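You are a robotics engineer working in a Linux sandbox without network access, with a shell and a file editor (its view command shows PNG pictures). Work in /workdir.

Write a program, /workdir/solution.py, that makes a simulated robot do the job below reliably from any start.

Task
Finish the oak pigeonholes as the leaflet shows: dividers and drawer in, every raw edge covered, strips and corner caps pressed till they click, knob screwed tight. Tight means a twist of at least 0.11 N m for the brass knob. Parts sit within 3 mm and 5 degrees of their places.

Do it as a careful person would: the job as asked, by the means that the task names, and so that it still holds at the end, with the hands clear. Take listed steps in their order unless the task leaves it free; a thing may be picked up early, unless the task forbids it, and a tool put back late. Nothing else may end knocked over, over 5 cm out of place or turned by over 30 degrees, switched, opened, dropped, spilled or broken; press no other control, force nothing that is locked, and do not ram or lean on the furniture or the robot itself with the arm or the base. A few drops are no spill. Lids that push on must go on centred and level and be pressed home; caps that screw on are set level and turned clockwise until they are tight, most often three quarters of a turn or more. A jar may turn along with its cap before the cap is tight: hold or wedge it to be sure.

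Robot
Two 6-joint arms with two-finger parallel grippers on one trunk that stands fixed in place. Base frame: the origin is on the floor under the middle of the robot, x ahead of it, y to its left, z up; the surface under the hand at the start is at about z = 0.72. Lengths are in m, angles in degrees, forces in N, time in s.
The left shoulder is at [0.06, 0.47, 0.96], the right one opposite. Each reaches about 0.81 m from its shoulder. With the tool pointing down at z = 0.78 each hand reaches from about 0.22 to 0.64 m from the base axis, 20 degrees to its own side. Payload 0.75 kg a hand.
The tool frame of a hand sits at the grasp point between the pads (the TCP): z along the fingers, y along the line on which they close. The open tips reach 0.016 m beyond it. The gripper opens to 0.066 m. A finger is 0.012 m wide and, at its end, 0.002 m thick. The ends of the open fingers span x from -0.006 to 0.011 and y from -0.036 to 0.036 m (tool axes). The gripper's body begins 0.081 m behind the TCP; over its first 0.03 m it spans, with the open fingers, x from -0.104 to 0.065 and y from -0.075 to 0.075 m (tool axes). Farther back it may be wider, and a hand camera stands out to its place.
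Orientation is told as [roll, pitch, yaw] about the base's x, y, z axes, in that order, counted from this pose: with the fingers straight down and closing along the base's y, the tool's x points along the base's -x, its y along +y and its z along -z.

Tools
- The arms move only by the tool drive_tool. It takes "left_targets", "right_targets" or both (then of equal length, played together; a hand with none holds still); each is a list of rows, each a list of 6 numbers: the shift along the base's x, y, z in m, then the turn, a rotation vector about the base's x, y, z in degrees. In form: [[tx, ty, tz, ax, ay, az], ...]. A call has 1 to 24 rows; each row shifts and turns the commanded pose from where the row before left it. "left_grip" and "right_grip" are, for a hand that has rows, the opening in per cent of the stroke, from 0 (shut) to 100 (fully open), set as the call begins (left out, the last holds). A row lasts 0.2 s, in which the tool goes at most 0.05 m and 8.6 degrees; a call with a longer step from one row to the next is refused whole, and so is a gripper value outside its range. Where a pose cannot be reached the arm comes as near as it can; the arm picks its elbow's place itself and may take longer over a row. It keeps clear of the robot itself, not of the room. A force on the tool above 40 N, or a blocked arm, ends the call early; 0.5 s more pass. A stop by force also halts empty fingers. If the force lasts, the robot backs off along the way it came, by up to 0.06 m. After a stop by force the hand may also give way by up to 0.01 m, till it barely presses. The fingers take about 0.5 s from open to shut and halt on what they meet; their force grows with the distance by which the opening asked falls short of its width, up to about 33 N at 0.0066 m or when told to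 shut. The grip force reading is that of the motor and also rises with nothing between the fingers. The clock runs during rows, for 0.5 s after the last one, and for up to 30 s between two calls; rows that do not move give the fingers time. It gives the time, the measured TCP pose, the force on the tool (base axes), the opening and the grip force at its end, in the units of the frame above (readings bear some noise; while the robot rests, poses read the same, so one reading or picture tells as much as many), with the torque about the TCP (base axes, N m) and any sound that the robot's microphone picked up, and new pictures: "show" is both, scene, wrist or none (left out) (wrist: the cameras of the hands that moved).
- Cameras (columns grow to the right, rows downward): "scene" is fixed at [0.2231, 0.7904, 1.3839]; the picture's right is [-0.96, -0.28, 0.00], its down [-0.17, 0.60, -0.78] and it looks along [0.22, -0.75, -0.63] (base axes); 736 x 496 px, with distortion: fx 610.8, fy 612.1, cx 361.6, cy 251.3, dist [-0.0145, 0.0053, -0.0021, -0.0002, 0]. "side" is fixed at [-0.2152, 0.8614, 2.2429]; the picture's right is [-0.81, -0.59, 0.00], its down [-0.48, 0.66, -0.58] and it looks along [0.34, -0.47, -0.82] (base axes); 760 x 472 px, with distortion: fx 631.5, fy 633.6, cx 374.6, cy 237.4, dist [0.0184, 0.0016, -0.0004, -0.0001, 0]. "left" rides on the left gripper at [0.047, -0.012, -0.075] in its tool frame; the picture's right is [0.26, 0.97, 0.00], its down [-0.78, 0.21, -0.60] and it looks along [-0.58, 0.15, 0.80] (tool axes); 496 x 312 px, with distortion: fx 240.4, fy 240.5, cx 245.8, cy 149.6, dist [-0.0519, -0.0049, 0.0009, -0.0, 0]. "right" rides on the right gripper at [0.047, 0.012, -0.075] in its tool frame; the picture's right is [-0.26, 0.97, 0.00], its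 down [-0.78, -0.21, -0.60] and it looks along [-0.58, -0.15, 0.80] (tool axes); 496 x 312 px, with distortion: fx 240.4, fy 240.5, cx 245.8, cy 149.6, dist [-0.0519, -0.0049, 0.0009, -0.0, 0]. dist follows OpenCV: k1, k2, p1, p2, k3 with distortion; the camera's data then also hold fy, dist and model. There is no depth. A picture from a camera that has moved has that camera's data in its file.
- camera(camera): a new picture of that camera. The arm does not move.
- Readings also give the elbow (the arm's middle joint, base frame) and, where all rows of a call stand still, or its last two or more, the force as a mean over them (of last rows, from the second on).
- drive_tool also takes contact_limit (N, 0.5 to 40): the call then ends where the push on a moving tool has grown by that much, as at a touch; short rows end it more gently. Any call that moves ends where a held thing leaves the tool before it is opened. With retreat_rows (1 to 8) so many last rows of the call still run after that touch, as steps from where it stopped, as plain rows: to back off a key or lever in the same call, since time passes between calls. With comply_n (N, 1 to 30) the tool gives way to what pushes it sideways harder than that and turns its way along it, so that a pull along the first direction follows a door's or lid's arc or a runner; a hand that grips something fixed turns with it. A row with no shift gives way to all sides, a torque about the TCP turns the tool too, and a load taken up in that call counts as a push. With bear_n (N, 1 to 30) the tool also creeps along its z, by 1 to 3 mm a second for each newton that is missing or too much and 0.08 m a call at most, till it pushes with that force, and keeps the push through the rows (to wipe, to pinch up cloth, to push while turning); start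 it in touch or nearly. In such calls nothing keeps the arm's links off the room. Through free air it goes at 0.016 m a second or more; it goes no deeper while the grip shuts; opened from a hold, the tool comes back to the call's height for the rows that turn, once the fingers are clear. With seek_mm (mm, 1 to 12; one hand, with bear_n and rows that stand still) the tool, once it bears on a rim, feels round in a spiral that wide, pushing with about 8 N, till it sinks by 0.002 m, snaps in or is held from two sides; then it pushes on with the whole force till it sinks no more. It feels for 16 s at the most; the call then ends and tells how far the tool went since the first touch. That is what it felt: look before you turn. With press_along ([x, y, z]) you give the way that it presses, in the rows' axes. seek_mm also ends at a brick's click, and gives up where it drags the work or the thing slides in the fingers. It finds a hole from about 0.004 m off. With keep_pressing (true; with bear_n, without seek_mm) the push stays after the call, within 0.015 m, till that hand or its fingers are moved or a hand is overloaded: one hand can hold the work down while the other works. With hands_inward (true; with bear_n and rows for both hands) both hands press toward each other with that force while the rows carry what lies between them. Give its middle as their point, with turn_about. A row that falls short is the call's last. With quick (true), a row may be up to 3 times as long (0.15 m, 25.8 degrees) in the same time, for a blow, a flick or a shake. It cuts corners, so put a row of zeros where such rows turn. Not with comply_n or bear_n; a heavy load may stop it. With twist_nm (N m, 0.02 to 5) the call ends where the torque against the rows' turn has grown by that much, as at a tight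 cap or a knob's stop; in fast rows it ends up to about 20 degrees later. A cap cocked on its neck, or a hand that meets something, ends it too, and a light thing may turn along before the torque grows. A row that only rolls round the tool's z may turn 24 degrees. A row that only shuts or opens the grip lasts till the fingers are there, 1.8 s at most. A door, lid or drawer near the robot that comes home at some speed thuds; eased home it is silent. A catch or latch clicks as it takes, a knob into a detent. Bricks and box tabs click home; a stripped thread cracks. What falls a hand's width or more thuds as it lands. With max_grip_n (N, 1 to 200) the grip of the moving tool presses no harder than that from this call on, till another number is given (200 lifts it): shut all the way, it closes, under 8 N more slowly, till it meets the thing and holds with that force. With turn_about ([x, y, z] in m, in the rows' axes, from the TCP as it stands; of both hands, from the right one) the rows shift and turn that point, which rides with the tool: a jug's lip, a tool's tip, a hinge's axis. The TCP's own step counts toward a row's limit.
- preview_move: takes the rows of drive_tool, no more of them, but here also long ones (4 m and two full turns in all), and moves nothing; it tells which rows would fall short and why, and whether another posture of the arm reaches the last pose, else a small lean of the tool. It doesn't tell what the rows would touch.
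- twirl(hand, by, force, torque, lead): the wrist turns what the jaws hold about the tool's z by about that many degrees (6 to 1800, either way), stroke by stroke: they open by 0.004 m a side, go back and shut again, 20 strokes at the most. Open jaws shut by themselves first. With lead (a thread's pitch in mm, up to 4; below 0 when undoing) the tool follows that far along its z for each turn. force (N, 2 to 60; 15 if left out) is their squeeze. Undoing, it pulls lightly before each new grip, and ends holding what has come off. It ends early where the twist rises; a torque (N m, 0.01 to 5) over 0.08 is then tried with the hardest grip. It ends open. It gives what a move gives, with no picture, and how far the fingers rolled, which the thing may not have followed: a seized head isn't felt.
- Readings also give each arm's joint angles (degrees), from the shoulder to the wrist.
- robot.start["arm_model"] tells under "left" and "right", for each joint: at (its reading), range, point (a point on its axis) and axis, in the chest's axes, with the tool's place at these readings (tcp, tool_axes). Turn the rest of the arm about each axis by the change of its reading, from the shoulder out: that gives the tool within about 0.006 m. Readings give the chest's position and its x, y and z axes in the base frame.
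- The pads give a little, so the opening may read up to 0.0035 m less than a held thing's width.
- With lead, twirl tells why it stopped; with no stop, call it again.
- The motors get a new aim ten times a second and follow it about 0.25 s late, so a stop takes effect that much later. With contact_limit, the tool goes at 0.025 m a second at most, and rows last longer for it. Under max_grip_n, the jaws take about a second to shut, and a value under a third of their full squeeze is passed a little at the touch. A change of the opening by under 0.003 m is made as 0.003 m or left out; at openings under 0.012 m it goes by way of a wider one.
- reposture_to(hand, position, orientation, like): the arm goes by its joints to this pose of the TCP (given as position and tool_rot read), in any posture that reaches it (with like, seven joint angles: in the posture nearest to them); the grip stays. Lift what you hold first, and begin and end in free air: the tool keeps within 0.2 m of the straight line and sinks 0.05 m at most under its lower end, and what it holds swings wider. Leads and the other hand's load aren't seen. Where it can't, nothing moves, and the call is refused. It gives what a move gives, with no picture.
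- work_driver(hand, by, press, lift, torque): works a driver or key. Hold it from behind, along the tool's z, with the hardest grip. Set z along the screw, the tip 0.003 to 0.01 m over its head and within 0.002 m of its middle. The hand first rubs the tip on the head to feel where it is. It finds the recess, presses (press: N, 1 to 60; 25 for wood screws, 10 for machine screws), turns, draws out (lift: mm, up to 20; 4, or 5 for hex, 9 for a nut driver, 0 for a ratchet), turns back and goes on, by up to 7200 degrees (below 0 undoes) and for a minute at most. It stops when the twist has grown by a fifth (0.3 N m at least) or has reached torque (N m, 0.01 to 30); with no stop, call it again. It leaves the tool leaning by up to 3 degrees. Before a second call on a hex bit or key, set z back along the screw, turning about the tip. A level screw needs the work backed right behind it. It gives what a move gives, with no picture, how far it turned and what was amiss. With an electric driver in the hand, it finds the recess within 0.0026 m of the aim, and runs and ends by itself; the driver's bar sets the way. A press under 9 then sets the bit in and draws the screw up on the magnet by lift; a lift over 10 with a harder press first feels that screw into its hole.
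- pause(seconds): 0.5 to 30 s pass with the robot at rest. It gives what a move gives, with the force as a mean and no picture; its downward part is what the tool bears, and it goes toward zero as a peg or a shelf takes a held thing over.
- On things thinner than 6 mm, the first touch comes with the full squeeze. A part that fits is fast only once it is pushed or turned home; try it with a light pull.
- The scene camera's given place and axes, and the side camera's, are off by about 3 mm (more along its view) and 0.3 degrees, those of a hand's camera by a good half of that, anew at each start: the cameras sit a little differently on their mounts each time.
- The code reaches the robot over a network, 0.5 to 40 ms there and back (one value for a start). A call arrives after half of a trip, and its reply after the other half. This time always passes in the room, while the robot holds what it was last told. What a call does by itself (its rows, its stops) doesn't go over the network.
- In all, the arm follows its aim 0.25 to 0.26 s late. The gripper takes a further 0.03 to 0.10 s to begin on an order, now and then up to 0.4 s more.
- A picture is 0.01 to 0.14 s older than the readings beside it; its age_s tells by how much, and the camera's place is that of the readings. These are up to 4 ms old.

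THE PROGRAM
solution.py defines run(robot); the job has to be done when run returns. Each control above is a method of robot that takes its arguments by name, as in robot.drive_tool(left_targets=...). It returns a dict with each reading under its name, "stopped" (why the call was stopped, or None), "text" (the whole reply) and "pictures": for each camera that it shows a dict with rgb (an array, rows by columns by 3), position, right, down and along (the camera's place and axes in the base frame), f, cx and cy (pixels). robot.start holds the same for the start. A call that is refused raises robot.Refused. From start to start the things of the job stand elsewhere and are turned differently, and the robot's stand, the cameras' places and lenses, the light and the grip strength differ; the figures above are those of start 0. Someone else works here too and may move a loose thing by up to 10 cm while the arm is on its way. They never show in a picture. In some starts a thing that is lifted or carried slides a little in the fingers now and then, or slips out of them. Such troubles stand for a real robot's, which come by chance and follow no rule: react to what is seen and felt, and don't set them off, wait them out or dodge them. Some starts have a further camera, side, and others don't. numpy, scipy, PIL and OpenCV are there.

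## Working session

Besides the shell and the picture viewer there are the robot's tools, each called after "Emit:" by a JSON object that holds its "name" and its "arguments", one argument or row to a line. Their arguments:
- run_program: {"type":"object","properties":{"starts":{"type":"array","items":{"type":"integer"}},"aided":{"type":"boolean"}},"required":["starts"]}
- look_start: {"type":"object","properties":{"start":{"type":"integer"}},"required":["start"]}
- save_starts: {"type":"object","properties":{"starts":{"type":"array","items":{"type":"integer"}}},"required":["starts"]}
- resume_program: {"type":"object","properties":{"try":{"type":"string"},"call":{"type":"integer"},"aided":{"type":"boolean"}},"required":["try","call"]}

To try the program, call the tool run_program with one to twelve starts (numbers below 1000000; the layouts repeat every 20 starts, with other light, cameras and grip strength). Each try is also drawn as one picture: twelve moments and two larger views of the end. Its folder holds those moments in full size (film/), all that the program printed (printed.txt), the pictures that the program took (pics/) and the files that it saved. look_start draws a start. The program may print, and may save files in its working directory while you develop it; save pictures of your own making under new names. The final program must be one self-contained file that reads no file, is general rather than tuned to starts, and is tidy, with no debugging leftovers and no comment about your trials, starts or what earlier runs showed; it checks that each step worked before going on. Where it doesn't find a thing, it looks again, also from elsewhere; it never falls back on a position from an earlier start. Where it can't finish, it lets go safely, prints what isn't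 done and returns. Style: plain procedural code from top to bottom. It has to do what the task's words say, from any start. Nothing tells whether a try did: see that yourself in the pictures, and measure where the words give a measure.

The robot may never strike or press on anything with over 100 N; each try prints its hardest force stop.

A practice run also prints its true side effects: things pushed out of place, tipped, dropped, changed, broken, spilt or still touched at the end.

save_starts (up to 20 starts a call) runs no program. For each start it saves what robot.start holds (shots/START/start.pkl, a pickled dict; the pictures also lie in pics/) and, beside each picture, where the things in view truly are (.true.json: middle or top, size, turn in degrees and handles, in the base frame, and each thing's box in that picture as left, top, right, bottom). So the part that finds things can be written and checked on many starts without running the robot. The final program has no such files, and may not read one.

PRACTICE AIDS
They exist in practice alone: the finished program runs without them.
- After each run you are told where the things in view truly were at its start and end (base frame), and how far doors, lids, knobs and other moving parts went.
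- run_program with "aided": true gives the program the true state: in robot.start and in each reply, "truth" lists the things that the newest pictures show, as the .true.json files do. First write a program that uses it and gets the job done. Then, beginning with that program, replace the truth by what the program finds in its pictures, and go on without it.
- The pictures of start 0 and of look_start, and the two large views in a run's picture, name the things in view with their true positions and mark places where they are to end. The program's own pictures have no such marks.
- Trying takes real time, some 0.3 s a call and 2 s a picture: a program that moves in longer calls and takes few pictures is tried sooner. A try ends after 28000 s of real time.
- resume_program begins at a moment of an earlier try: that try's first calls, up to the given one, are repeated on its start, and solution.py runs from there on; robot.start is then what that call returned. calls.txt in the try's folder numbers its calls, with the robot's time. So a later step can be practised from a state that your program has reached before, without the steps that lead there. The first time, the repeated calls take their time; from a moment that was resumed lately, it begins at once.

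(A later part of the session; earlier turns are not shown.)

View /workdir/runs/002_start0/film.png

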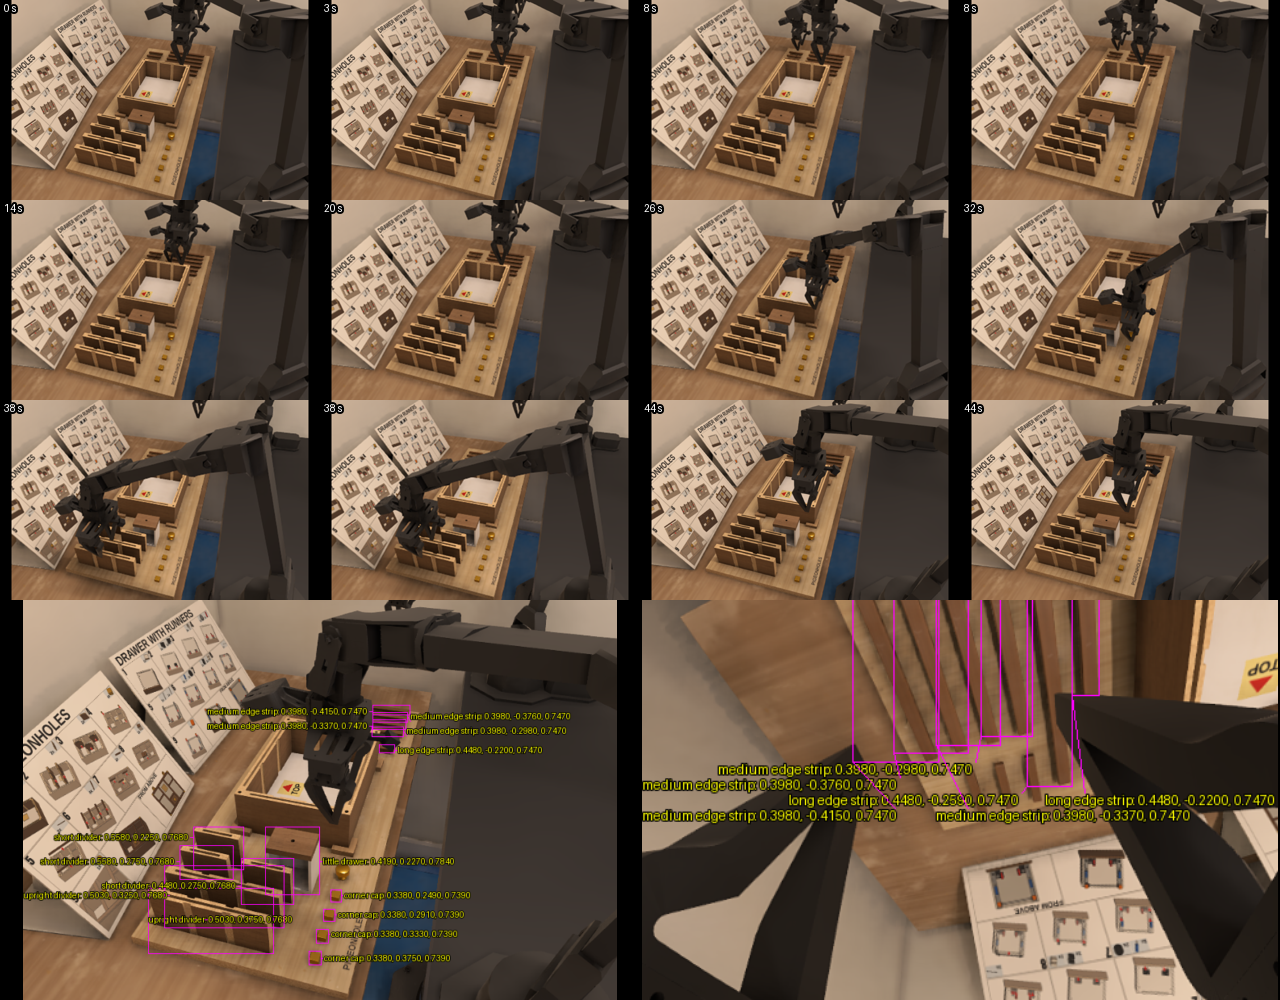

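```bash
cd /workdir; cat > tmp/a.py <<'E'
import pickle,numpy as np,cv2,json
L=pickle.load(open('runs/002_start0/log.pkl','rb'))
for i,r in enumerate(L):
    print(i,r['clock'],[t['centre'] for t in r.get('truth',[]) if 'drawer' in t['name']],sorted(set(t['name'] for t in r.get('truth',[]))-{'upright divider','short divider','little drawer','corner cap','long edge strip','medium edge strip'}), [l for l in r['text'].split('\n') if not l.startswith(('left_','right_','chest','clock'))])
def mont(ids,h,name,k=1.5):
    ims=[]
    for i in ids:
        im=cv2.resize(L[i]['pictures'][h]['rgb'][...,::-1],None,fx=k,fy=k,interpolation=cv2.INTER_CUBIC); cv2.putText(im,str(i),(10,30),0,1,(0,0,255),2); ims.append(im)
    cv2.imwrite(name,np.vstack([np.hstack(ims[j:j+2]) for j in range(0,len(ims),2)]))
mont([1,2,3,4,6,8],'right','tmp/r.png')
mont([10,11,12,13,14,15],'left','tmp/l1.png')
mont([16,17,18,19,20,21],'left','tmp/l2.png')
E
python3 tmp/a.py
```

```text
0 2.5 [[0.443, 0.21, 0.784]] [] ["right joints allow a turn about the tool's z of: [150.0, -190.0]"]
1 4.5 [[0.443, 0.21, 0.784]] [] ["right joints allow a turn about the tool's z of: [150.0, -190.0]"]
2 6.4 [[0.443, 0.21, 0.784]] [] ["right joints allow a turn about the tool's z of: [160.0, -190.0]"]
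3 7.9 [[0.443, 0.21, 0.784]] [] ["right joints allow a turn about the tool's z of: [160.0, -180.0]"]
4 10.0 [[0.443, 0.21, 0.784]] [] ["right joints allow a turn about the tool's z of: [160.0, -190.0]"]
5 12.2 [[0.443, 0.21, 0.784]] [] ["right joints allow a turn about the tool's z of: [140.0, -200.0]"]
6 13.7 [[0.443, 0.21, 0.784]] [] ["right joints allow a turn about the tool's z of: [140.0, -200.0]"]
7 15.4 [[0.443, 0.21, 0.784]] [] ["right joints allow a turn about the tool's z of: [140.0, -200.0]"]
8 17.9 [[0.443, 0.21, 0.784]] [] ["right joints allow a turn about the tool's z of: [200.0, -140.0]"]
9 20.4 [[0.443, 0.21, 0.784]] [] ["right joints allow a turn about the tool's z of: [150.0, -190.0]"]
10 22.3 [[0.443, 0.21, 0.784]] [] ['left hand out of reach, approached as far as the arm can: row 7 (row 7: the arm is stretched; short by 0.022 m and 0.0 degrees)', "left joints allow a turn about the tool's z of: [220.0, -120.0]"]
11 23.8 [[0.443, 0.21, 0.784]] [] ["left joints allow a turn about the tool's z of: [220.0, -120.0]"]
12 26.0 [[0.443, 0.21, 0.784]] [] ["left joints allow a turn about the tool's z of: [220.0, -120.0]"]
13 28.3 [[0.443, 0.21, 0.784]] [] ["left joints allow a turn about the tool's z of: [210.0, -140.0]"]
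14 30.2 [[0.419, 0.227, 0.784]] [] ["left joints allow a turn about the tool's z of: [200.0, -140.0]"]
15 32.1 [[0.419, 0.227, 0.784]] [] ["left joints allow a turn about the tool's z of: [210.0, -130.0]"]
16 34.1 [[0.419, 0.227, 0.784]] [] ["left joints allow a turn about the tool's z of: [200.0, -150.0]"]
17 35.8 [[0.419, 0.227, 0.784]] [] ["left joints allow a turn about the tool's z of: [200.0, -150.0]"]
18 37.9 [[0.419, 0.227, 0.784]] [] ["left joints allow a turn about the tool's z of: [180.0, -160.0]"]
19 39.6 [[0.419, 0.227, 0.784]] [] ["left joints allow a turn about the tool's z of: [190.0, -150.0]"]
20 41.5 [[0.419, 0.227, 0.784]] [] ["left joints allow a turn about the tool's z of: [200.0, -150.0]"]
21 44.1 [[0.419, 0.227, 0.784]] [] ["left joints allow a turn about the tool's z of: [200.0, -140.0]"]
```

View /workdir/tmp/r.png

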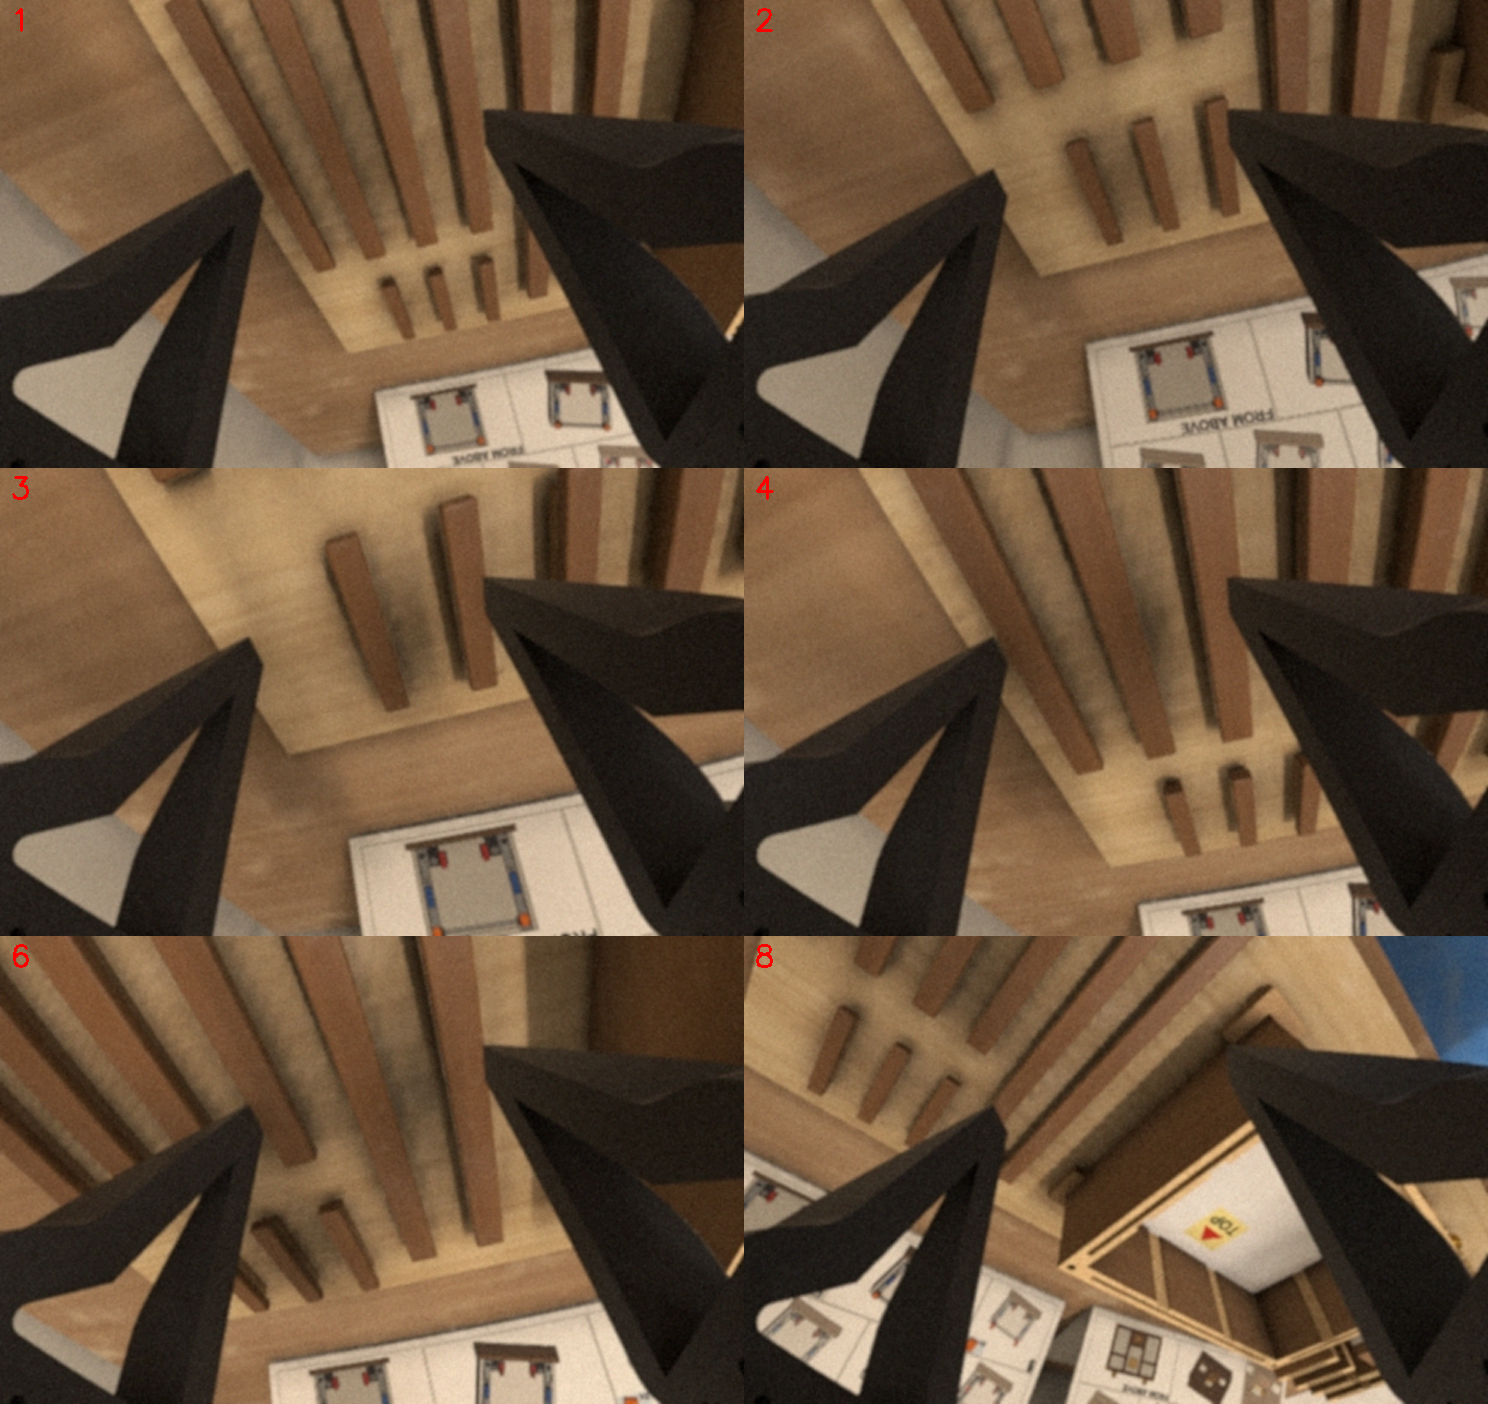

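View /workdir/tmp/l1.png

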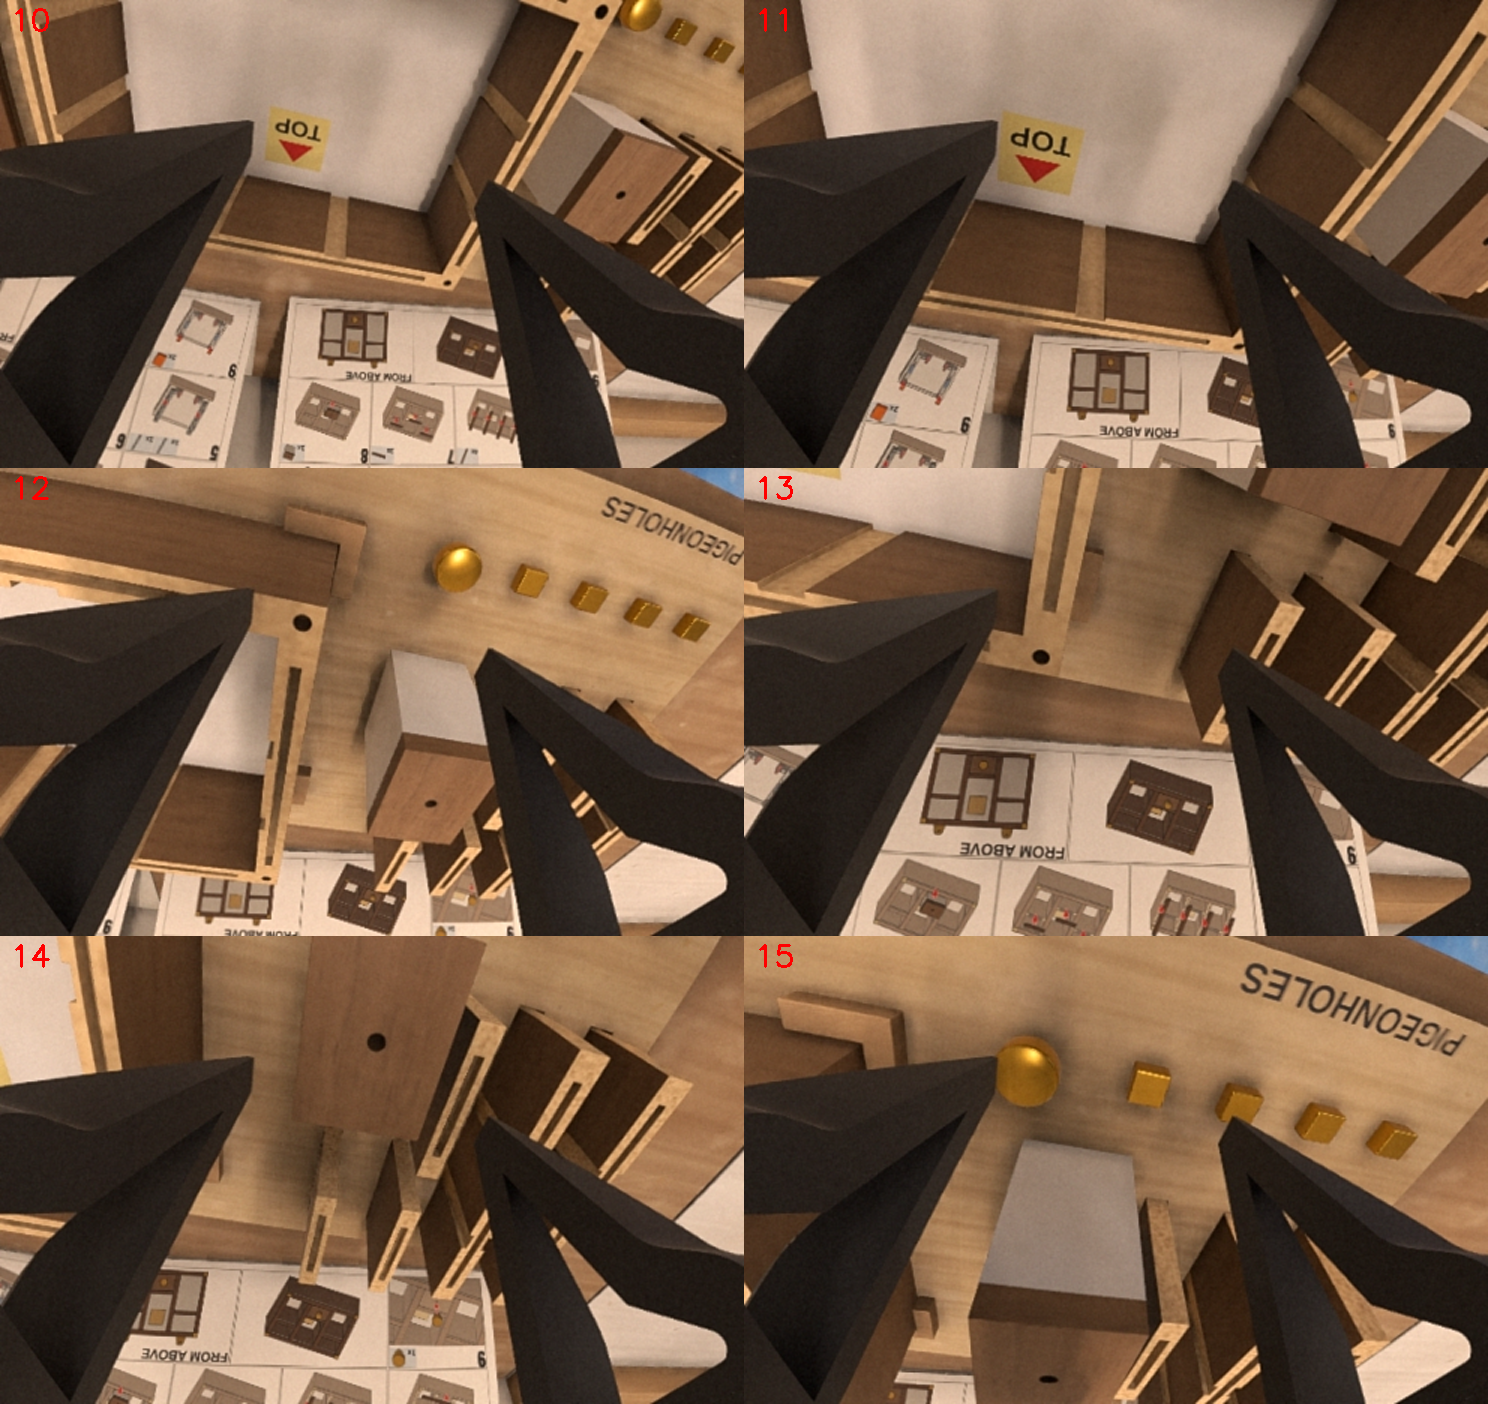

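View /workdir/tmp/l2.png

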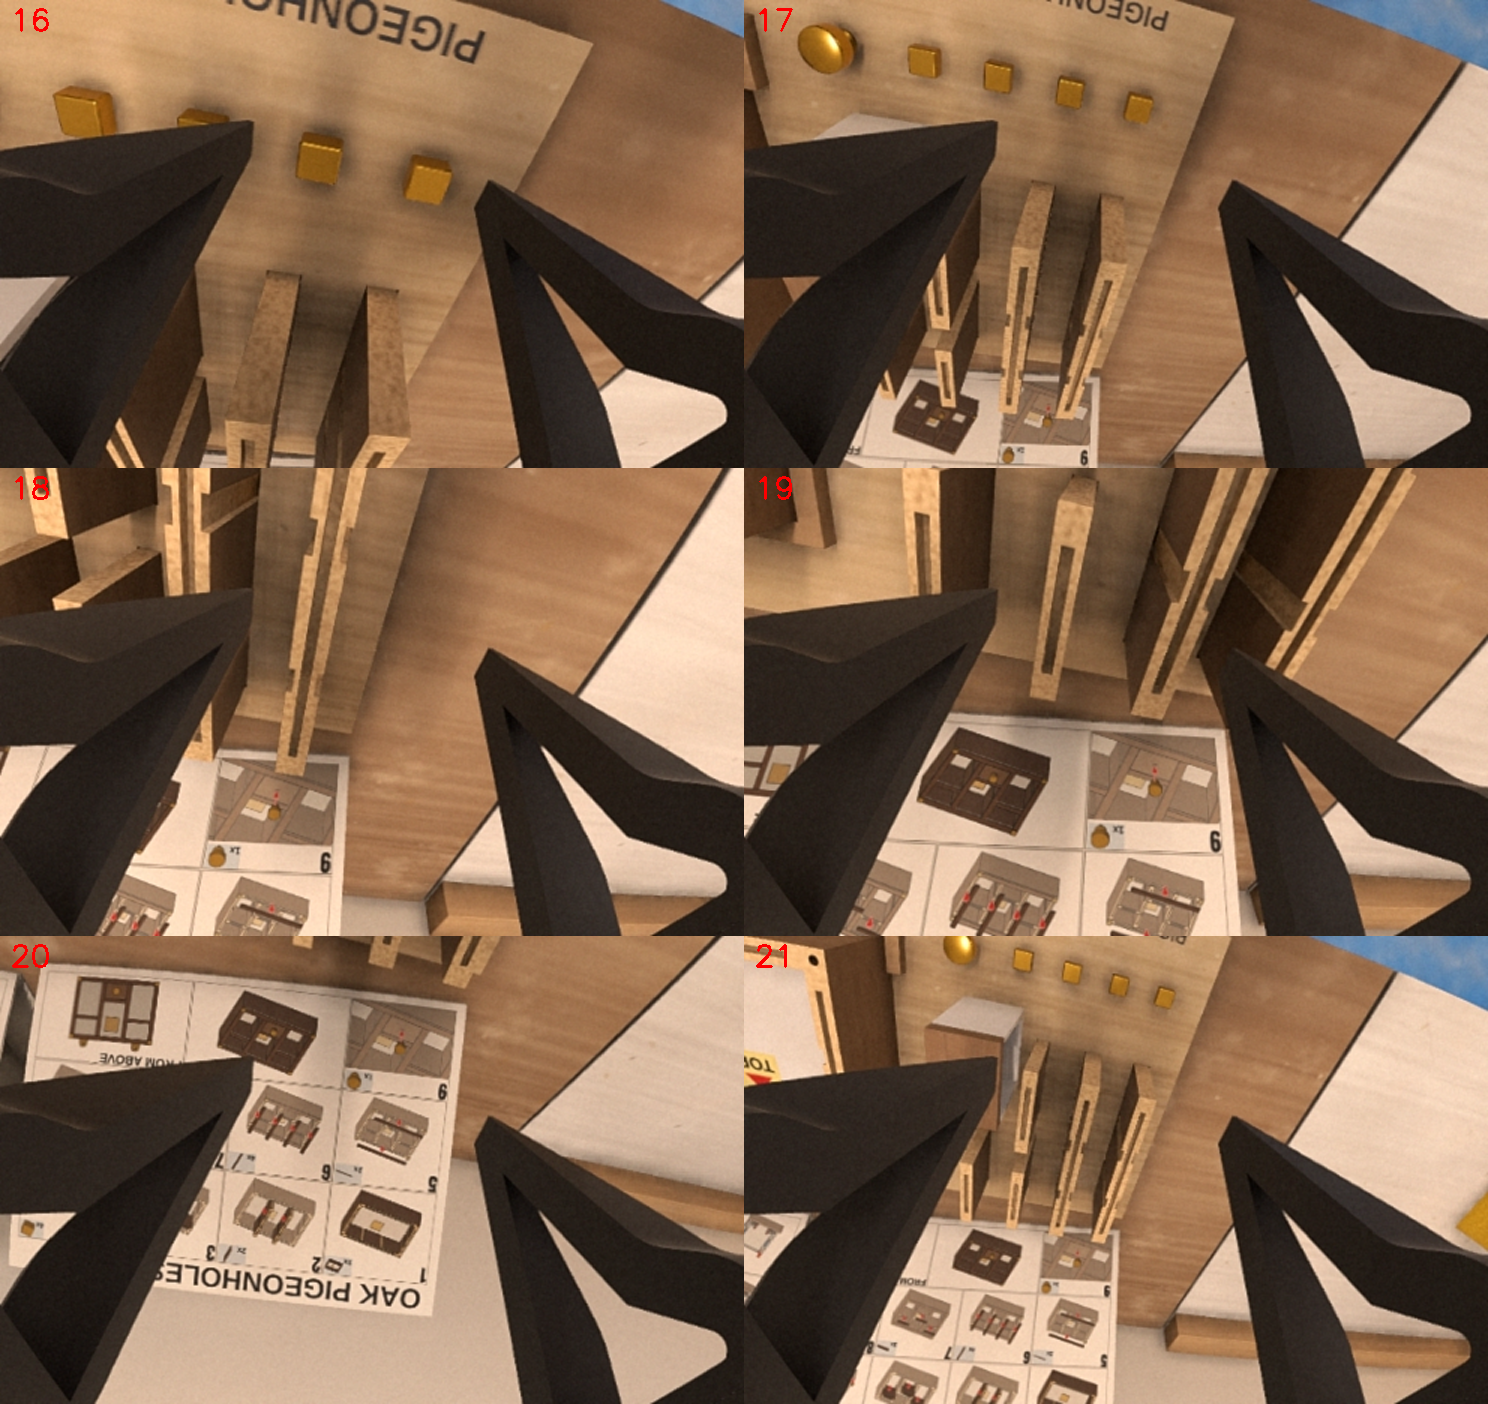

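```bash
cd /workdir
cat > tmp/a.py <<'E'
import pickle,numpy as np,cv2,json
ims=[]
for i in range(20):
    s=pickle.load(open(f'shots/{i}/start.pkl','rb'))
    o=[]
    for c in('left','right','scene'):
        g=cv2.cvtColor(s['pictures'][c]['rgb'],cv2.COLOR_RGB2GRAY).astype(np.float32)
        n=np.median(np.abs(g-cv2.GaussianBlur(g,(0,0),1)))*1.5
        a=np.hypot(*np.gradient(cv2.GaussianBlur(g,(0,0),.6)));b=np.hypot(*np.gradient(cv2.GaussianBlur(g,(0,0),2)))
        m=b>np.percentile(b,97)
        o.append(f"{c} mean {g.mean():.0f} noise {n:.1f} sharp {np.percentile(a[m],90)/np.percentile(b[m],90):.2f}")
    p=s['pictures']
    print(i,' | '.join(o),p['right']['f'],p['right']['cx'],p['right']['cy'],p['right']['dist'][0],p['scene']['f'])
E
python3 tmp/a.py
```

```text
0 left mean 119 noise 2.1 sharp 2.17 | right mean 98 noise 2.4 sharp 1.66 | scene mean 97 noise 1.1 sharp 2.22 240.4 245.8 149.6 -0.0519 610.8
1 left mean 106 noise 1.3 sharp 2.13 | right mean 80 noise 2.0 sharp 2.26 | scene mean 90 noise 1.1 sharp 2.35 240.4 245.8 149.6 -0.0519 590.9
2 left mean 92 noise 1.9 sharp 2.12 | right mean 81 noise 1.9 sharp 1.82 | scene mean 96 noise 2.2 sharp 2.67 240.4 245.8 149.6 -0.0519 602.6
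3 left mean 104 noise 1.1 sharp 2.08 | right mean 86 noise 1.0 sharp 2.21 | scene mean 103 noise 1.7 sharp 2.62 240.4 245.8 149.6 -0.0519 636.7
4 left mean 94 noise 1.1 sharp 1.95 | right mean 98 noise 2.3 sharp 1.71 | scene mean 97 noise 2.0 sharp 2.70 240.4 245.8 149.6 -0.0519 536.8
5 left mean 101 noise 2.2 sharp 1.66 | right mean 92 noise 1.1 sharp 1.89 | scene mean 93 noise 1.7 sharp 2.22 240.4 245.8 149.6 -0.0519 667.6
6 left mean 100 noise 1.1 sharp 2.21 | right mean 93 noise 1.9 sharp 2.23 | scene mean 100 noise 1.2 sharp 2.40 240.4 245.8 149.6 -0.0519 584.5
7 left mean 132 noise 1.3 sharp 1.84 | right mean 105 noise 1.4 sharp 1.86 | scene mean 120 noise 1.3 sharp 2.61 240.4 245.8 149.6 -0.0519 537.9
8 left mean 107 noise 1.6 sharp 2.11 | right mean 93 noise 2.1 sharp 1.82 | scene mean 125 noise 0.7 sharp 2.33 240.4 245.8 149.6 -0.0519 667.6
9 left mean 86 noise 1.7 sharp 2.02 | right mean 85 noise 1.0 sharp 2.12 | scene mean 77 noise 2.0 sharp 2.75 240.4 245.8 149.6 -0.0519 667.6
10 left mean 107 noise 1.0 sharp 2.11 | right mean 108 noise 1.7 sharp 1.96 | scene mean 113 noise 1.3 sharp 2.53 240.4 245.8 149.6 -0.0519 428.8
11 left mean 97 noise 2.0 sharp 2.15 | right mean 107 noise 1.8 sharp 2.08 | scene mean 94 noise 1.4 sharp 2.27 240.4 245.8 149.6 -0.0519 595.5
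12 left mean 102 noise 2.0 sharp 2.26 | right mean 100 noise 1.7 sharp 2.03 | scene mean 91 noise 1.1 sharp 2.35 240.4 245.8 149.6 -0.0519 622.5
13 left mean 94 noise 2.0 sharp 2.19 | right mean 98 noise 1.3 sharp 1.79 | scene mean 134 noise 1.0 sharp 2.44 240.4 245.8 149.6 -0.0519 667.6
14 left mean 119 noise 1.6 sharp 2.23 | right mean 105 noise 1.0 sharp 1.69 | scene mean 97 noise 2.0 sharp 2.23 240.4 245.8 149.6 -0.0519 625.9
15 left mean 114 noise 1.3 sharp 2.18 | right mean 85 noise 1.5 sharp 1.98 | scene mean 105 noise 1.7 sharp 2.25 240.4 245.8 149.6 -0.0519 442.3
16 left mean 88 noise 1.3 sharp 2.02 | right mean 85 noise 1.2 sharp 1.78 | scene mean 97 noise 1.1 sharp 2.20 240.4 245.8 149.6 -0.0519 608.3
17 left mean 121 noise 1.3 sharp 2.26 | right mean 92 noise 1.1 sharp 2.01 | scene mean 114 noise 2.0 sharp 2.43 240.4 245.8 149.6 -0.0519 535.8
18 left mean 102 noise 2.0 sharp 2.06 | right mean 94 noise 1.3 sharp 1.87 | scene mean 124 noise 1.5 sharp 2.49 240.4 245.8 149.6 -0.0519 424.8
19 left mean 121 noise 1.7 sharp 2.18 | right mean 81 noise 1.8 sharp 2.17 | scene mean 120 noise 1.7 sharp 2.59 240.4 245.8 149.6 -0.0519 493.8
```

```bash
cd /workdir; cat > tmp/a.py <<'E'
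import pickle,numpy as np
from scipy.spatial.transform import Rotation as Rot
np.set_printoptions(precision=2,suppress=True,linewidth=150)
s=pickle.load(open('shots/0/start.pkl','rb'))
L=pickle.load(open('runs/002_start0/log.pkl','rb'))
R0=np.diag([-1.,1,-1])
def rot(rpy): return Rot.from_euler('xyz',rpy,degrees=True).as_matrix()@R0
def fk(m,q):
    p=np.array(m['tcp']);R=np.array(m['tool_axes']).T
    for i in reversed(range(7)):
        A=Rot.from_rotvec(np.array(m['axis'][i])*np.radians(q[i]-m['at'][i])).as_matrix()
        p=A@(p-m['point'][i])+m['point'][i];R=A@R
    return p+[0,0,.96],R
for i,r in enumerate(L):
    h='right' if i<10 else 'left'
    p,R=fk(s['arm_model'][h],r[h+'_joint angles'])
    Rr=rot(r[h+'_tool_rot']);pr=np.array(r[h+'_position'])
    o=''
    if h in r['pictures']:
        c=r['pictures'][h];C=np.array([c['right'],c['down'],c['along']]).T
        o=f"{(Rr.T@(c['position']-pr))*1000} {Rot.from_matrix(Rr.T@C).as_rotvec(degrees=True)}"
    print(h,(p-pr)*1000,Rot.from_matrix(R@Rr.T).as_rotvec(degrees=True),o)
for k in range(1,4):
    s=pickle.load(open(f'shots/{k}/start.pkl','rb'))
    for h in('left','right'):
        Rr=rot(s[h+'_tool_rot']);pr=np.array(s[h+'_position']);c=s['pictures'][h];C=np.array([c['right'],c['down'],c['along']]).T
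        print(k,h,(Rr.T@(c['position']-pr))*1000,Rot.from_matrix(Rr.T@C).as_rotvec(degrees=True))
E
python3 tmp/a.py
```

```text
right [-0.07 -0.16 -0.34] [-0.04  0.1   0.05] [ 47.    12.33 -75.63] [-25.69 -33.34 100.76]
right [ 0.02  0.11 -0.09] [ 0.02 -0.04 -0.02] [ 47.    12.49 -75.52] [-25.76 -33.38 100.8 ]
right [-0.38  0.2  -0.17] [-0.03 -0.    0.03] [ 47.21  12.38 -75.5 ] [-25.75 -33.43 100.75]
right [-0.48 -0.36 -0.31] [-0.06  0.05 -0.1 ] [ 47.16  12.66 -75.34] [-25.75 -33.43 100.8 ]
right [ 0.36  0.11 -0.19] [-0.01 -0.03 -0.04] [ 47.05  12.59 -75.53] [-25.71 -33.39 100.81]
right [-0.1   0.32 -0.15] [-0.04  0.03  0.03] [ 47.11  12.68 -75.51] [-25.69 -33.38 100.79]
right [-0.25 -0.26  0.01] [-0.02  0.09 -0.06] [ 47.27  12.59 -75.7 ] [-25.7  -33.35 100.75]
right [ 0.28 -0.2   0.2 ] [ 0.01 -0.1  -0.03] [ 47.3   12.28 -75.37] [-25.76 -33.44 100.77]
right [-0.31  0.04 -0.01] [-0.01 -0.03  0.06] [ 47.39  12.75 -75.46] [-25.71 -33.46 100.71]
right [-0.07 -0.08  0.31] [ 0.04 -0.03  0.03] 
left [-0.27 -0.19  0.4 ] [-0.   -0.03 -0.03] [ 46.78 -13.04 -76.09] [-31.19 -23.99  72.46]
left [-0.34 -0.11 -0.2 ] [ 0.01 -0.04 -0.05] [ 46.68 -12.97 -75.74] [-31.19 -24.07  72.43]
left [ 0.05 -0.08  0.33] [ 0.02 -0.01 -0.1 ] [ 46.52 -12.96 -75.77] [-31.2  -23.95  72.45]
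left [0.24 0.25 0.19] [ 0.05 -0.05  0.05] [ 46.58 -12.91 -76.2 ] [-31.27 -23.98  72.39]
left [-0.46 -0.43 -0.38] [-0.01  0.03  0.03] [ 47.11 -13.18 -75.9 ] [-31.23 -24.03  72.36]
left [-0.16  0.13 -0.49] [ 0.07  0.05 -0.01] [ 46.64 -13.11 -75.68] [-31.23 -23.99  72.45]
left [-0.14 -0.   -0.02] [-0.02  0.02  0.02] [ 46.74 -12.78 -75.77] [-31.2  -23.94  72.38]
left [-0.24  0.44 -0.32] [ 0.02  0.08 -0.01] [ 46.66 -12.79 -76.05] [-31.19 -24.    72.37]
left [ 0.04 -0.29  0.22] [-0.06 -0.03 -0.12] [ 46.55 -12.48 -76.07] [-31.18 -24.02  72.44]
left [0.07 0.08 0.27] [-0.   -0.07  0.03] [ 46.8  -12.83 -75.93] [-31.2  -24.02  72.4 ]
left [-0.09  0.63  0.16] [ 0.08  0.03 -0.04] [ 46.65 -12.6  -75.78] [-31.19 -23.96  72.44]
left [-0.1   0.31 -0.07] [ 0.06 -0.01  0.02] [ 46.74 -13.2  -75.79] [-31.27 -24.01  72.41]
1 left [ 47.24 -11.68 -76.44] [-31.11 -23.94  72.43]
1 right [ 47.08  12.39 -75.23] [-25.66 -33.29 100.81]
2 left [ 46.41 -12.53 -75.99] [-31.16 -24.    72.45]
2 right [ 47.25  12.6  -75.28] [-25.71 -33.31 100.85]
3 left [ 47.98 -12.52 -76.14] [-31.14 -24.02  72.52]
3 right [ 47.21  12.76 -75.38] [-25.73 -33.37 100.88]
```

```bash
cd /workdir; mkdir -p dev; cat > dev/base.py <<'E'
import numpy as np, pickle
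from scipy.spatial.transform import Rotation as Rot
np.set_printoptions(precision=2,suppress=True,linewidth=170)
R0=np.diag([-1.,1,-1])
def rot(rpy): return Rot.from_euler('xyz',rpy,degrees=True).as_matrix()@R0
def lean(yaw,pitch=0,roll=0): return Rot.from_euler('ZYX',[yaw,pitch,roll],degrees=True).as_matrix()@R0
class Dev:
    def __init__(s,robot):
        s.robot=robot; st=robot.start
        s.cmd={h:[np.array(st[h+'_position']),rot(st[h+'_tool_rot'])] for h in('left','right')}
        s.log=[dict(st,cmd={h:list(v) for h,v in s.cmd.items()})]
    def go(s,h,p,R=None,show='wrist',still=2,quiet=False,step=0.03,**k):
        p=np.array(p,float)
        if R is None: R=s.cmd[h][1]
        d=p-s.cmd[h][0]; w=Rot.from_matrix(R@s.cmd[h][1].T).as_rotvec(degrees=True)
        n=int(max(1,np.ceil(np.linalg.norm(d)/step),np.ceil(np.linalg.norm(w)/8)))
        rows=[list(d/n)+list(w/n)]*n+[[0]*6]*still
        rows=[[float(x) for x in r] for r in rows]
        r=s.robot.drive_tool(**{h+'_targets':rows},show=show,**k)
        s.cmd[h]=[p,R]
        ex=[l for l in r['text'].split('\n') if not l.startswith(('left_','right_','chest','clock','left joints','right joints'))]
        if not quiet or ex: print(len(s.log),h,p*1000,'->',np.array(r[h+'_position'])*1000,r[h+'_tool_rot'],r[h+'_force'],r['stopped'],r['clock'],ex)
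        s.log.append(dict(r,hand=h,cmd={h:list(v) for h,v in s.cmd.items()}))
        return r
    def save(s): pickle.dump(s.log,open('log.pkl','wb'))
E
cat > solution.py <<'E'
import sys; sys.path.insert(0,'/workdir/dev')
from base import *
def run(robot):
    D=Dev(robot); go=D.go
    go('left',[0.30,0.42,1.05],lean(0),show='none')
    go('right',[0.33,-0.30,0.98],lean(0,10),show='both')
    go('right',[0.36,-0.30,0.88],lean(0,15))
    go('right',[0.30,-0.32,0.82],lean(0,-20))
    go('right',[0.29,-0.32,0.78],lean(0,-10))
    go('right',[0.40,-0.36,0.85],lean(0,0))
    go('right',[0.52,-0.337,0.80],lean(0,0))
    go('right',[0.54,-0.337,0.785],lean(0,20))
    go('right',[0.50,-0.36,0.84],lean(90,0))
    go('right',[0.50,-0.44,0.79],lean(90,-20))
    go('right',[0.36,-0.44,0.79],lean(90,-20))
    go('right',[0.44,-0.24,0.92],lean(90,0))
    go('right',[0.44,-0.14,0.92],lean(90,0))
    go('right',[0.35,-0.12,0.87],lean(90,0))
    go('right',[0.50,-0.14,0.87],lean(90,0))
    go('right',[0.38,-0.04,0.87],lean(90,0))
    go('right',[0.38,-0.04,0.95],lean(45,0))
    go('right',[0.36,-0.00,0.95],lean(0,0))
    go('right',[0.33,-0.05,0.87],lean(0,0))
    go('right',[0.35,-0.142,0.86],lean(0,0))
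    go('right',[0.44,-0.142,0.86],lean(0,0))
    go('right',[0.52,-0.142,0.86],lean(0,0))
    go('right',[0.47,-0.047,0.86],lean(0,-25))
    go('right',[0.38,-0.1,0.95],lean(-60,0))
    go('right',[0.30,-0.40,1.05],lean(0,0),show='both')
    go('left',[0.33,0.30,0.98],lean(0,10))
    go('left',[0.40,0.33,0.88],lean(0,0))
    go('left',[0.503,0.375,0.85],lean(0,0))
    go('left',[0.503,0.325,0.85],lean(0,0))
    go('left',[0.50,0.42,0.86],lean(-90,0))
    go('left',[0.50,0.33,0.90],lean(-90,0))
    go('left',[0.33,0.33,0.86],lean(-90,0))
    go('left',[0.44,0.18,0.92],lean(-90,0))
    go('left',[0.35,0.12,0.87],lean(-90,0))
    go('left',[0.50,0.14,0.87],lean(-90,0))
    go('left',[0.38,0.04,0.87],lean(-90,0))
    go('left',[0.38,0.04,0.95],lean(-45,0))
    go('left',[0.36,0.00,0.95],lean(0,0))
    go('left',[0.33,0.05,0.87],lean(0,0))
    go('left',[0.35,0.142,0.86],lean(0,0))
    go('left',[0.44,0.142,0.86],lean(0,0))
    go('left',[0.52,0.142,0.86],lean(0,0))
    go('left',[0.47,0.047,0.86],lean(0,-25))
    go('left',[0.30,0.20,0.87],lean(0,0))
    go('left',[0.30,0.21,0.785],lean(0,0))
    go('left',[0.30,0.30,0.77],lean(0,0))
    go('left',[0.30,0.42,1.0],lean(0),show='both')
    D.save()
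E
```

```text
(no output)
```

Emit:
{"name": "run_program", "arguments": {
  "starts": [3]
}}

```text
start 3: the program ran to its end; ended at 95 s after 47 calls; force stops 0; side effects: none; picture: runs/003_start3/film.png
truly, at the start (base frame, m): upright divider middle [0.503, 0.375, 0.768], turned -90.0 degrees; upright divider middle [0.503, 0.325, 0.768], turned -90.0 degrees; short divider middle [0.558, 0.275, 0.768], turned 0.0 degrees; short divider middle [0.448, 0.275, 0.768], turned 0.0 degrees; short divider middle [0.558, 0.225, 0.768], turned 0.0 degrees; little drawer middle [0.443, 0.21, 0.784], turned 0.0 degrees; corner cap middle [0.338, 0.375, 0.739], turned -90.0 degrees; corner cap middle [0.338, 0.333, 0.739], turned -90.0 degrees; corner cap middle [0.338, 0.291, 0.739], turned -90.0 degrees; corner cap middle [0.338, 0.249, 0.739], turned -90.0 degrees; long edge strip middle [0.448, -0.22, 0.747], turned 0.0 degrees; medium edge strip middle [0.398, -0.298, 0.747], turned -90.0 degrees; medium edge strip middle [0.398, -0.376, 0.747], turned -90.0 degrees; long edge strip middle [0.448, -0.259, 0.747], turned 0.0 degrees; medium edge strip middle [0.398, -0.337, 0.747], turned -90.0 degrees; medium edge strip middle [0.398, -0.415, 0.747], turned -90.0 degrees
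truly, at the end (base frame, m): upright divider middle [0.503, 0.375, 0.768], turned -90.0 degrees; upright divider middle [0.503, 0.325, 0.768], turned -90.0 degrees; short divider middle [0.558, 0.275, 0.768], turned 0.0 degrees; short divider middle [0.448, 0.275, 0.768], turned 0.0 degrees; short divider middle [0.558, 0.225, 0.768], turned 0.0 degrees; little drawer middle [0.443, 0.21, 0.784], turned 0.0 degrees; corner cap middle [0.338, 0.375, 0.739], turned -90.0 degrees; corner cap middle [0.338, 0.333, 0.739], turned -90.0 degrees; corner cap middle [0.338, 0.291, 0.739], turned -90.0 degrees; corner cap middle [0.338, 0.249, 0.739], turned -90.0 degrees; long edge strip middle [0.448, -0.22, 0.747], turned 0.0 degrees; medium edge strip middle [0.398, -0.298, 0.747], turned -90.0 degrees; medium edge strip middle [0.398, -0.376, 0.747], turned -90.0 degrees; long edge strip middle [0.448, -0.259, 0.747], turned 0.0 degrees; medium edge strip middle [0.398, -0.337, 0.747], turned -90.0 degrees; medium edge strip middle [0.398, -0.415, 0.747], turned -90.0 degrees
3 -141.7  859.3] [0.0, 0.0, 0.0] [-7.5, -5.1, 0.4] None 43.5 []
23 right [470. -47. 860.] -> [468.1 -47.3 845.6] [-1.3, -24.4, 1.3] [5.5, 6.4, -1.1] None 45.3 []
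24 right [ 380. -100.  950.] -> [379.8 -96.5 942.2] [-0.9, -1.6, -59.2] [5.3, 5.8, -0.5] None 48.0 []
25 right [ 300. -400. 1050.] -> [ 302.3 -396.2 1055. ] [0.5, -0.3, 0.1] [2.6, 3.0, 2.4] None 51.1 []
26 left [330. 300. 980.] -> [326.9 303.5 980.9] [0.0, 10.0, 0.3] [-3.3, 3.2, -1.6] None 53.1 []
27 left [400. 330. 880.] -> [397.7 328.5 884.1] [-0.6, -0.4, 0.1] [-0.1, -0.1, 1.1] None 55.0 []
28 left [503. 375. 850.] -> [496.1 375.  848.8] [-0.5, 0.2, 0.2] [-5.3, 0.9, 0.2] None 56.8 []
29 left [503. 325. 850.] -> [497.1 326.2 849. ] [-0.4, 0.3, -0.1] [-4.5, 1.6, 0.3] None 58.1 []
30 left [500. 420. 860.] -> [495.9 417.3 853.5] [-2.6, -0.8, -89.8] [5.2, -1.3, -1.3] None 61.5 []
31 left [500. 330. 900.] -> [492.9 333.5 890.2] [-3.0, -0.2, -89.9] [-0.8, 0.0, -0.8] None 63.2 []
32 left [330. 330. 860.] -> [328.3 331.8 859.9] [-2.0, -0.3, -89.8] [4.6, -0.9, -1.4] None 65.3 []
33 left [440. 180. 920.] -> [436.6 184.2 918.1] [-2.0, -0.2, -89.7] [-4.7, 4.4, -0.6] None 67.7 []
34 left [350. 120. 870.] -> [348.1 123.4 865. ] [-1.9, 0.4, -89.9] [3.5, -2.6, 0.3] None 69.4 []
35 left [500. 140. 870.] -> [494.8 141.9 866.7] [-2.0, -0.1, -89.6] [-7.3, 5.2, -1.0] None 71.6 []
36 left [380.  40. 870.] -> [377.3  44.7 855.9] [-2.3, 1.0, -90.0] [2.9, -3.6, -0.6] None 73.7 []
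37 left [380.  40. 950.] -> [378.8  44.1 932.6] [-0.4, 2.0, -45.0] [-0.4, 0.3, -3.5] None 75.9 []
38 left [360.   0. 950.] -> [359.9   3.  946.2] [0.2, -0.1, -0.1] [-5.5, 9.8, -2.5] None 78.0 []
39 left [330.  50. 870.] -> [328.6  53.4 858.2] [1.0, 0.4, 0.0] [4.9, -6.2, -1.6] None 79.8 []
40 left [350. 142. 860.] -> [346.5 143.3 853.3] [0.7, 0.3, 0.1] [3.3, -5.2, -1.2] None 81.5 []
41 left [440. 142. 860.] -> [433.9 143.6 857.9] [0.2, 0.1, 0.1] [-5.2, 3.7, 0.5] None 83.2 []
42 left [520. 142. 860.] -> [515.  143.4 855.1] [0.2, 0.3, 0.2] [-7.2, 5.2, 0.6] None 84.8 []
43 left [470.  47. 860.] -> [497.3 102.8 840.2] [5.0, -23.1, 3.5] [-1.5, 15.0, 1.1] None 86.5 []
44 left [300. 200. 870.] -> [297.3 199.3 868.1] [0.1, -0.3, 0.0] [2.3, -4.2, -1.7] None 89.1 []
45 left [300. 210. 785.] -> [297.8 209.  790.2] [-0.5, -0.7, -0.2] [0.1, -0.9, 1.5] None 90.6 []
46 left [300. 300. 770.] -> [296.2 299.9 770.6] [-0.1, 0.1, -0.1] [2.9, -2.3, -2.9] None 92.3 []
47 left [ 300.  420. 1000.] -> [295.4 417.3 999.6] [-0.5, 0.7, -0.1] [-0.4, -0.7, -2.2] None 95.1 []
```

```bash
cd /workdir; cat > dev/mont.py <<'E'
import sys,pickle,numpy as np,cv2,glob
def grid(ims,cols,name):
    ims=list(ims)
    while len(ims)%cols: ims.append(ims[0]*0)
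    cv2.imwrite(name,np.vstack([np.hstack(ims[j:j+cols]) for j in range(0,len(ims),cols)]))
if __name__=='__main__':
    run=glob.glob(f'/workdir/runs/{sys.argv[1]}*')[0]; k=float(sys.argv[2]); cols=int(sys.argv[3])
    L=pickle.load(open(run+'/log.pkl','rb')); ims=[]
    for a in sys.argv[4:]:
        i=int(a.rstrip('lrs')); h={'l':'left','r':'right','s':'scene'}.get(a[-1],L[i].get('hand'))
        im=cv2.resize(L[i]['pictures'][h]['rgb'][...,::-1],(int(496*k),int(312*k)),interpolation=cv2.INTER_CUBIC); cv2.putText(im,a,(5,20),0,.7,(0,0,255),2); ims.append(im)
    grid(ims,cols,'/workdir/tmp/m.png')
E
python3 dev/mont.py 003 1.5 2 4 5 8 10 11 9; cp tmp/m.png tmp/m1.png;  python3 dev/mont.py 003 1.0 3 12 13 14 15 16 17 18 19 20 21 22 23; cp tmp/m.png tmp/m2.png; python3 dev/mont.py 003 1.0 3 28 30 31 32 33 34 35 40 42 44 45 46
```

```text
(no output)
```

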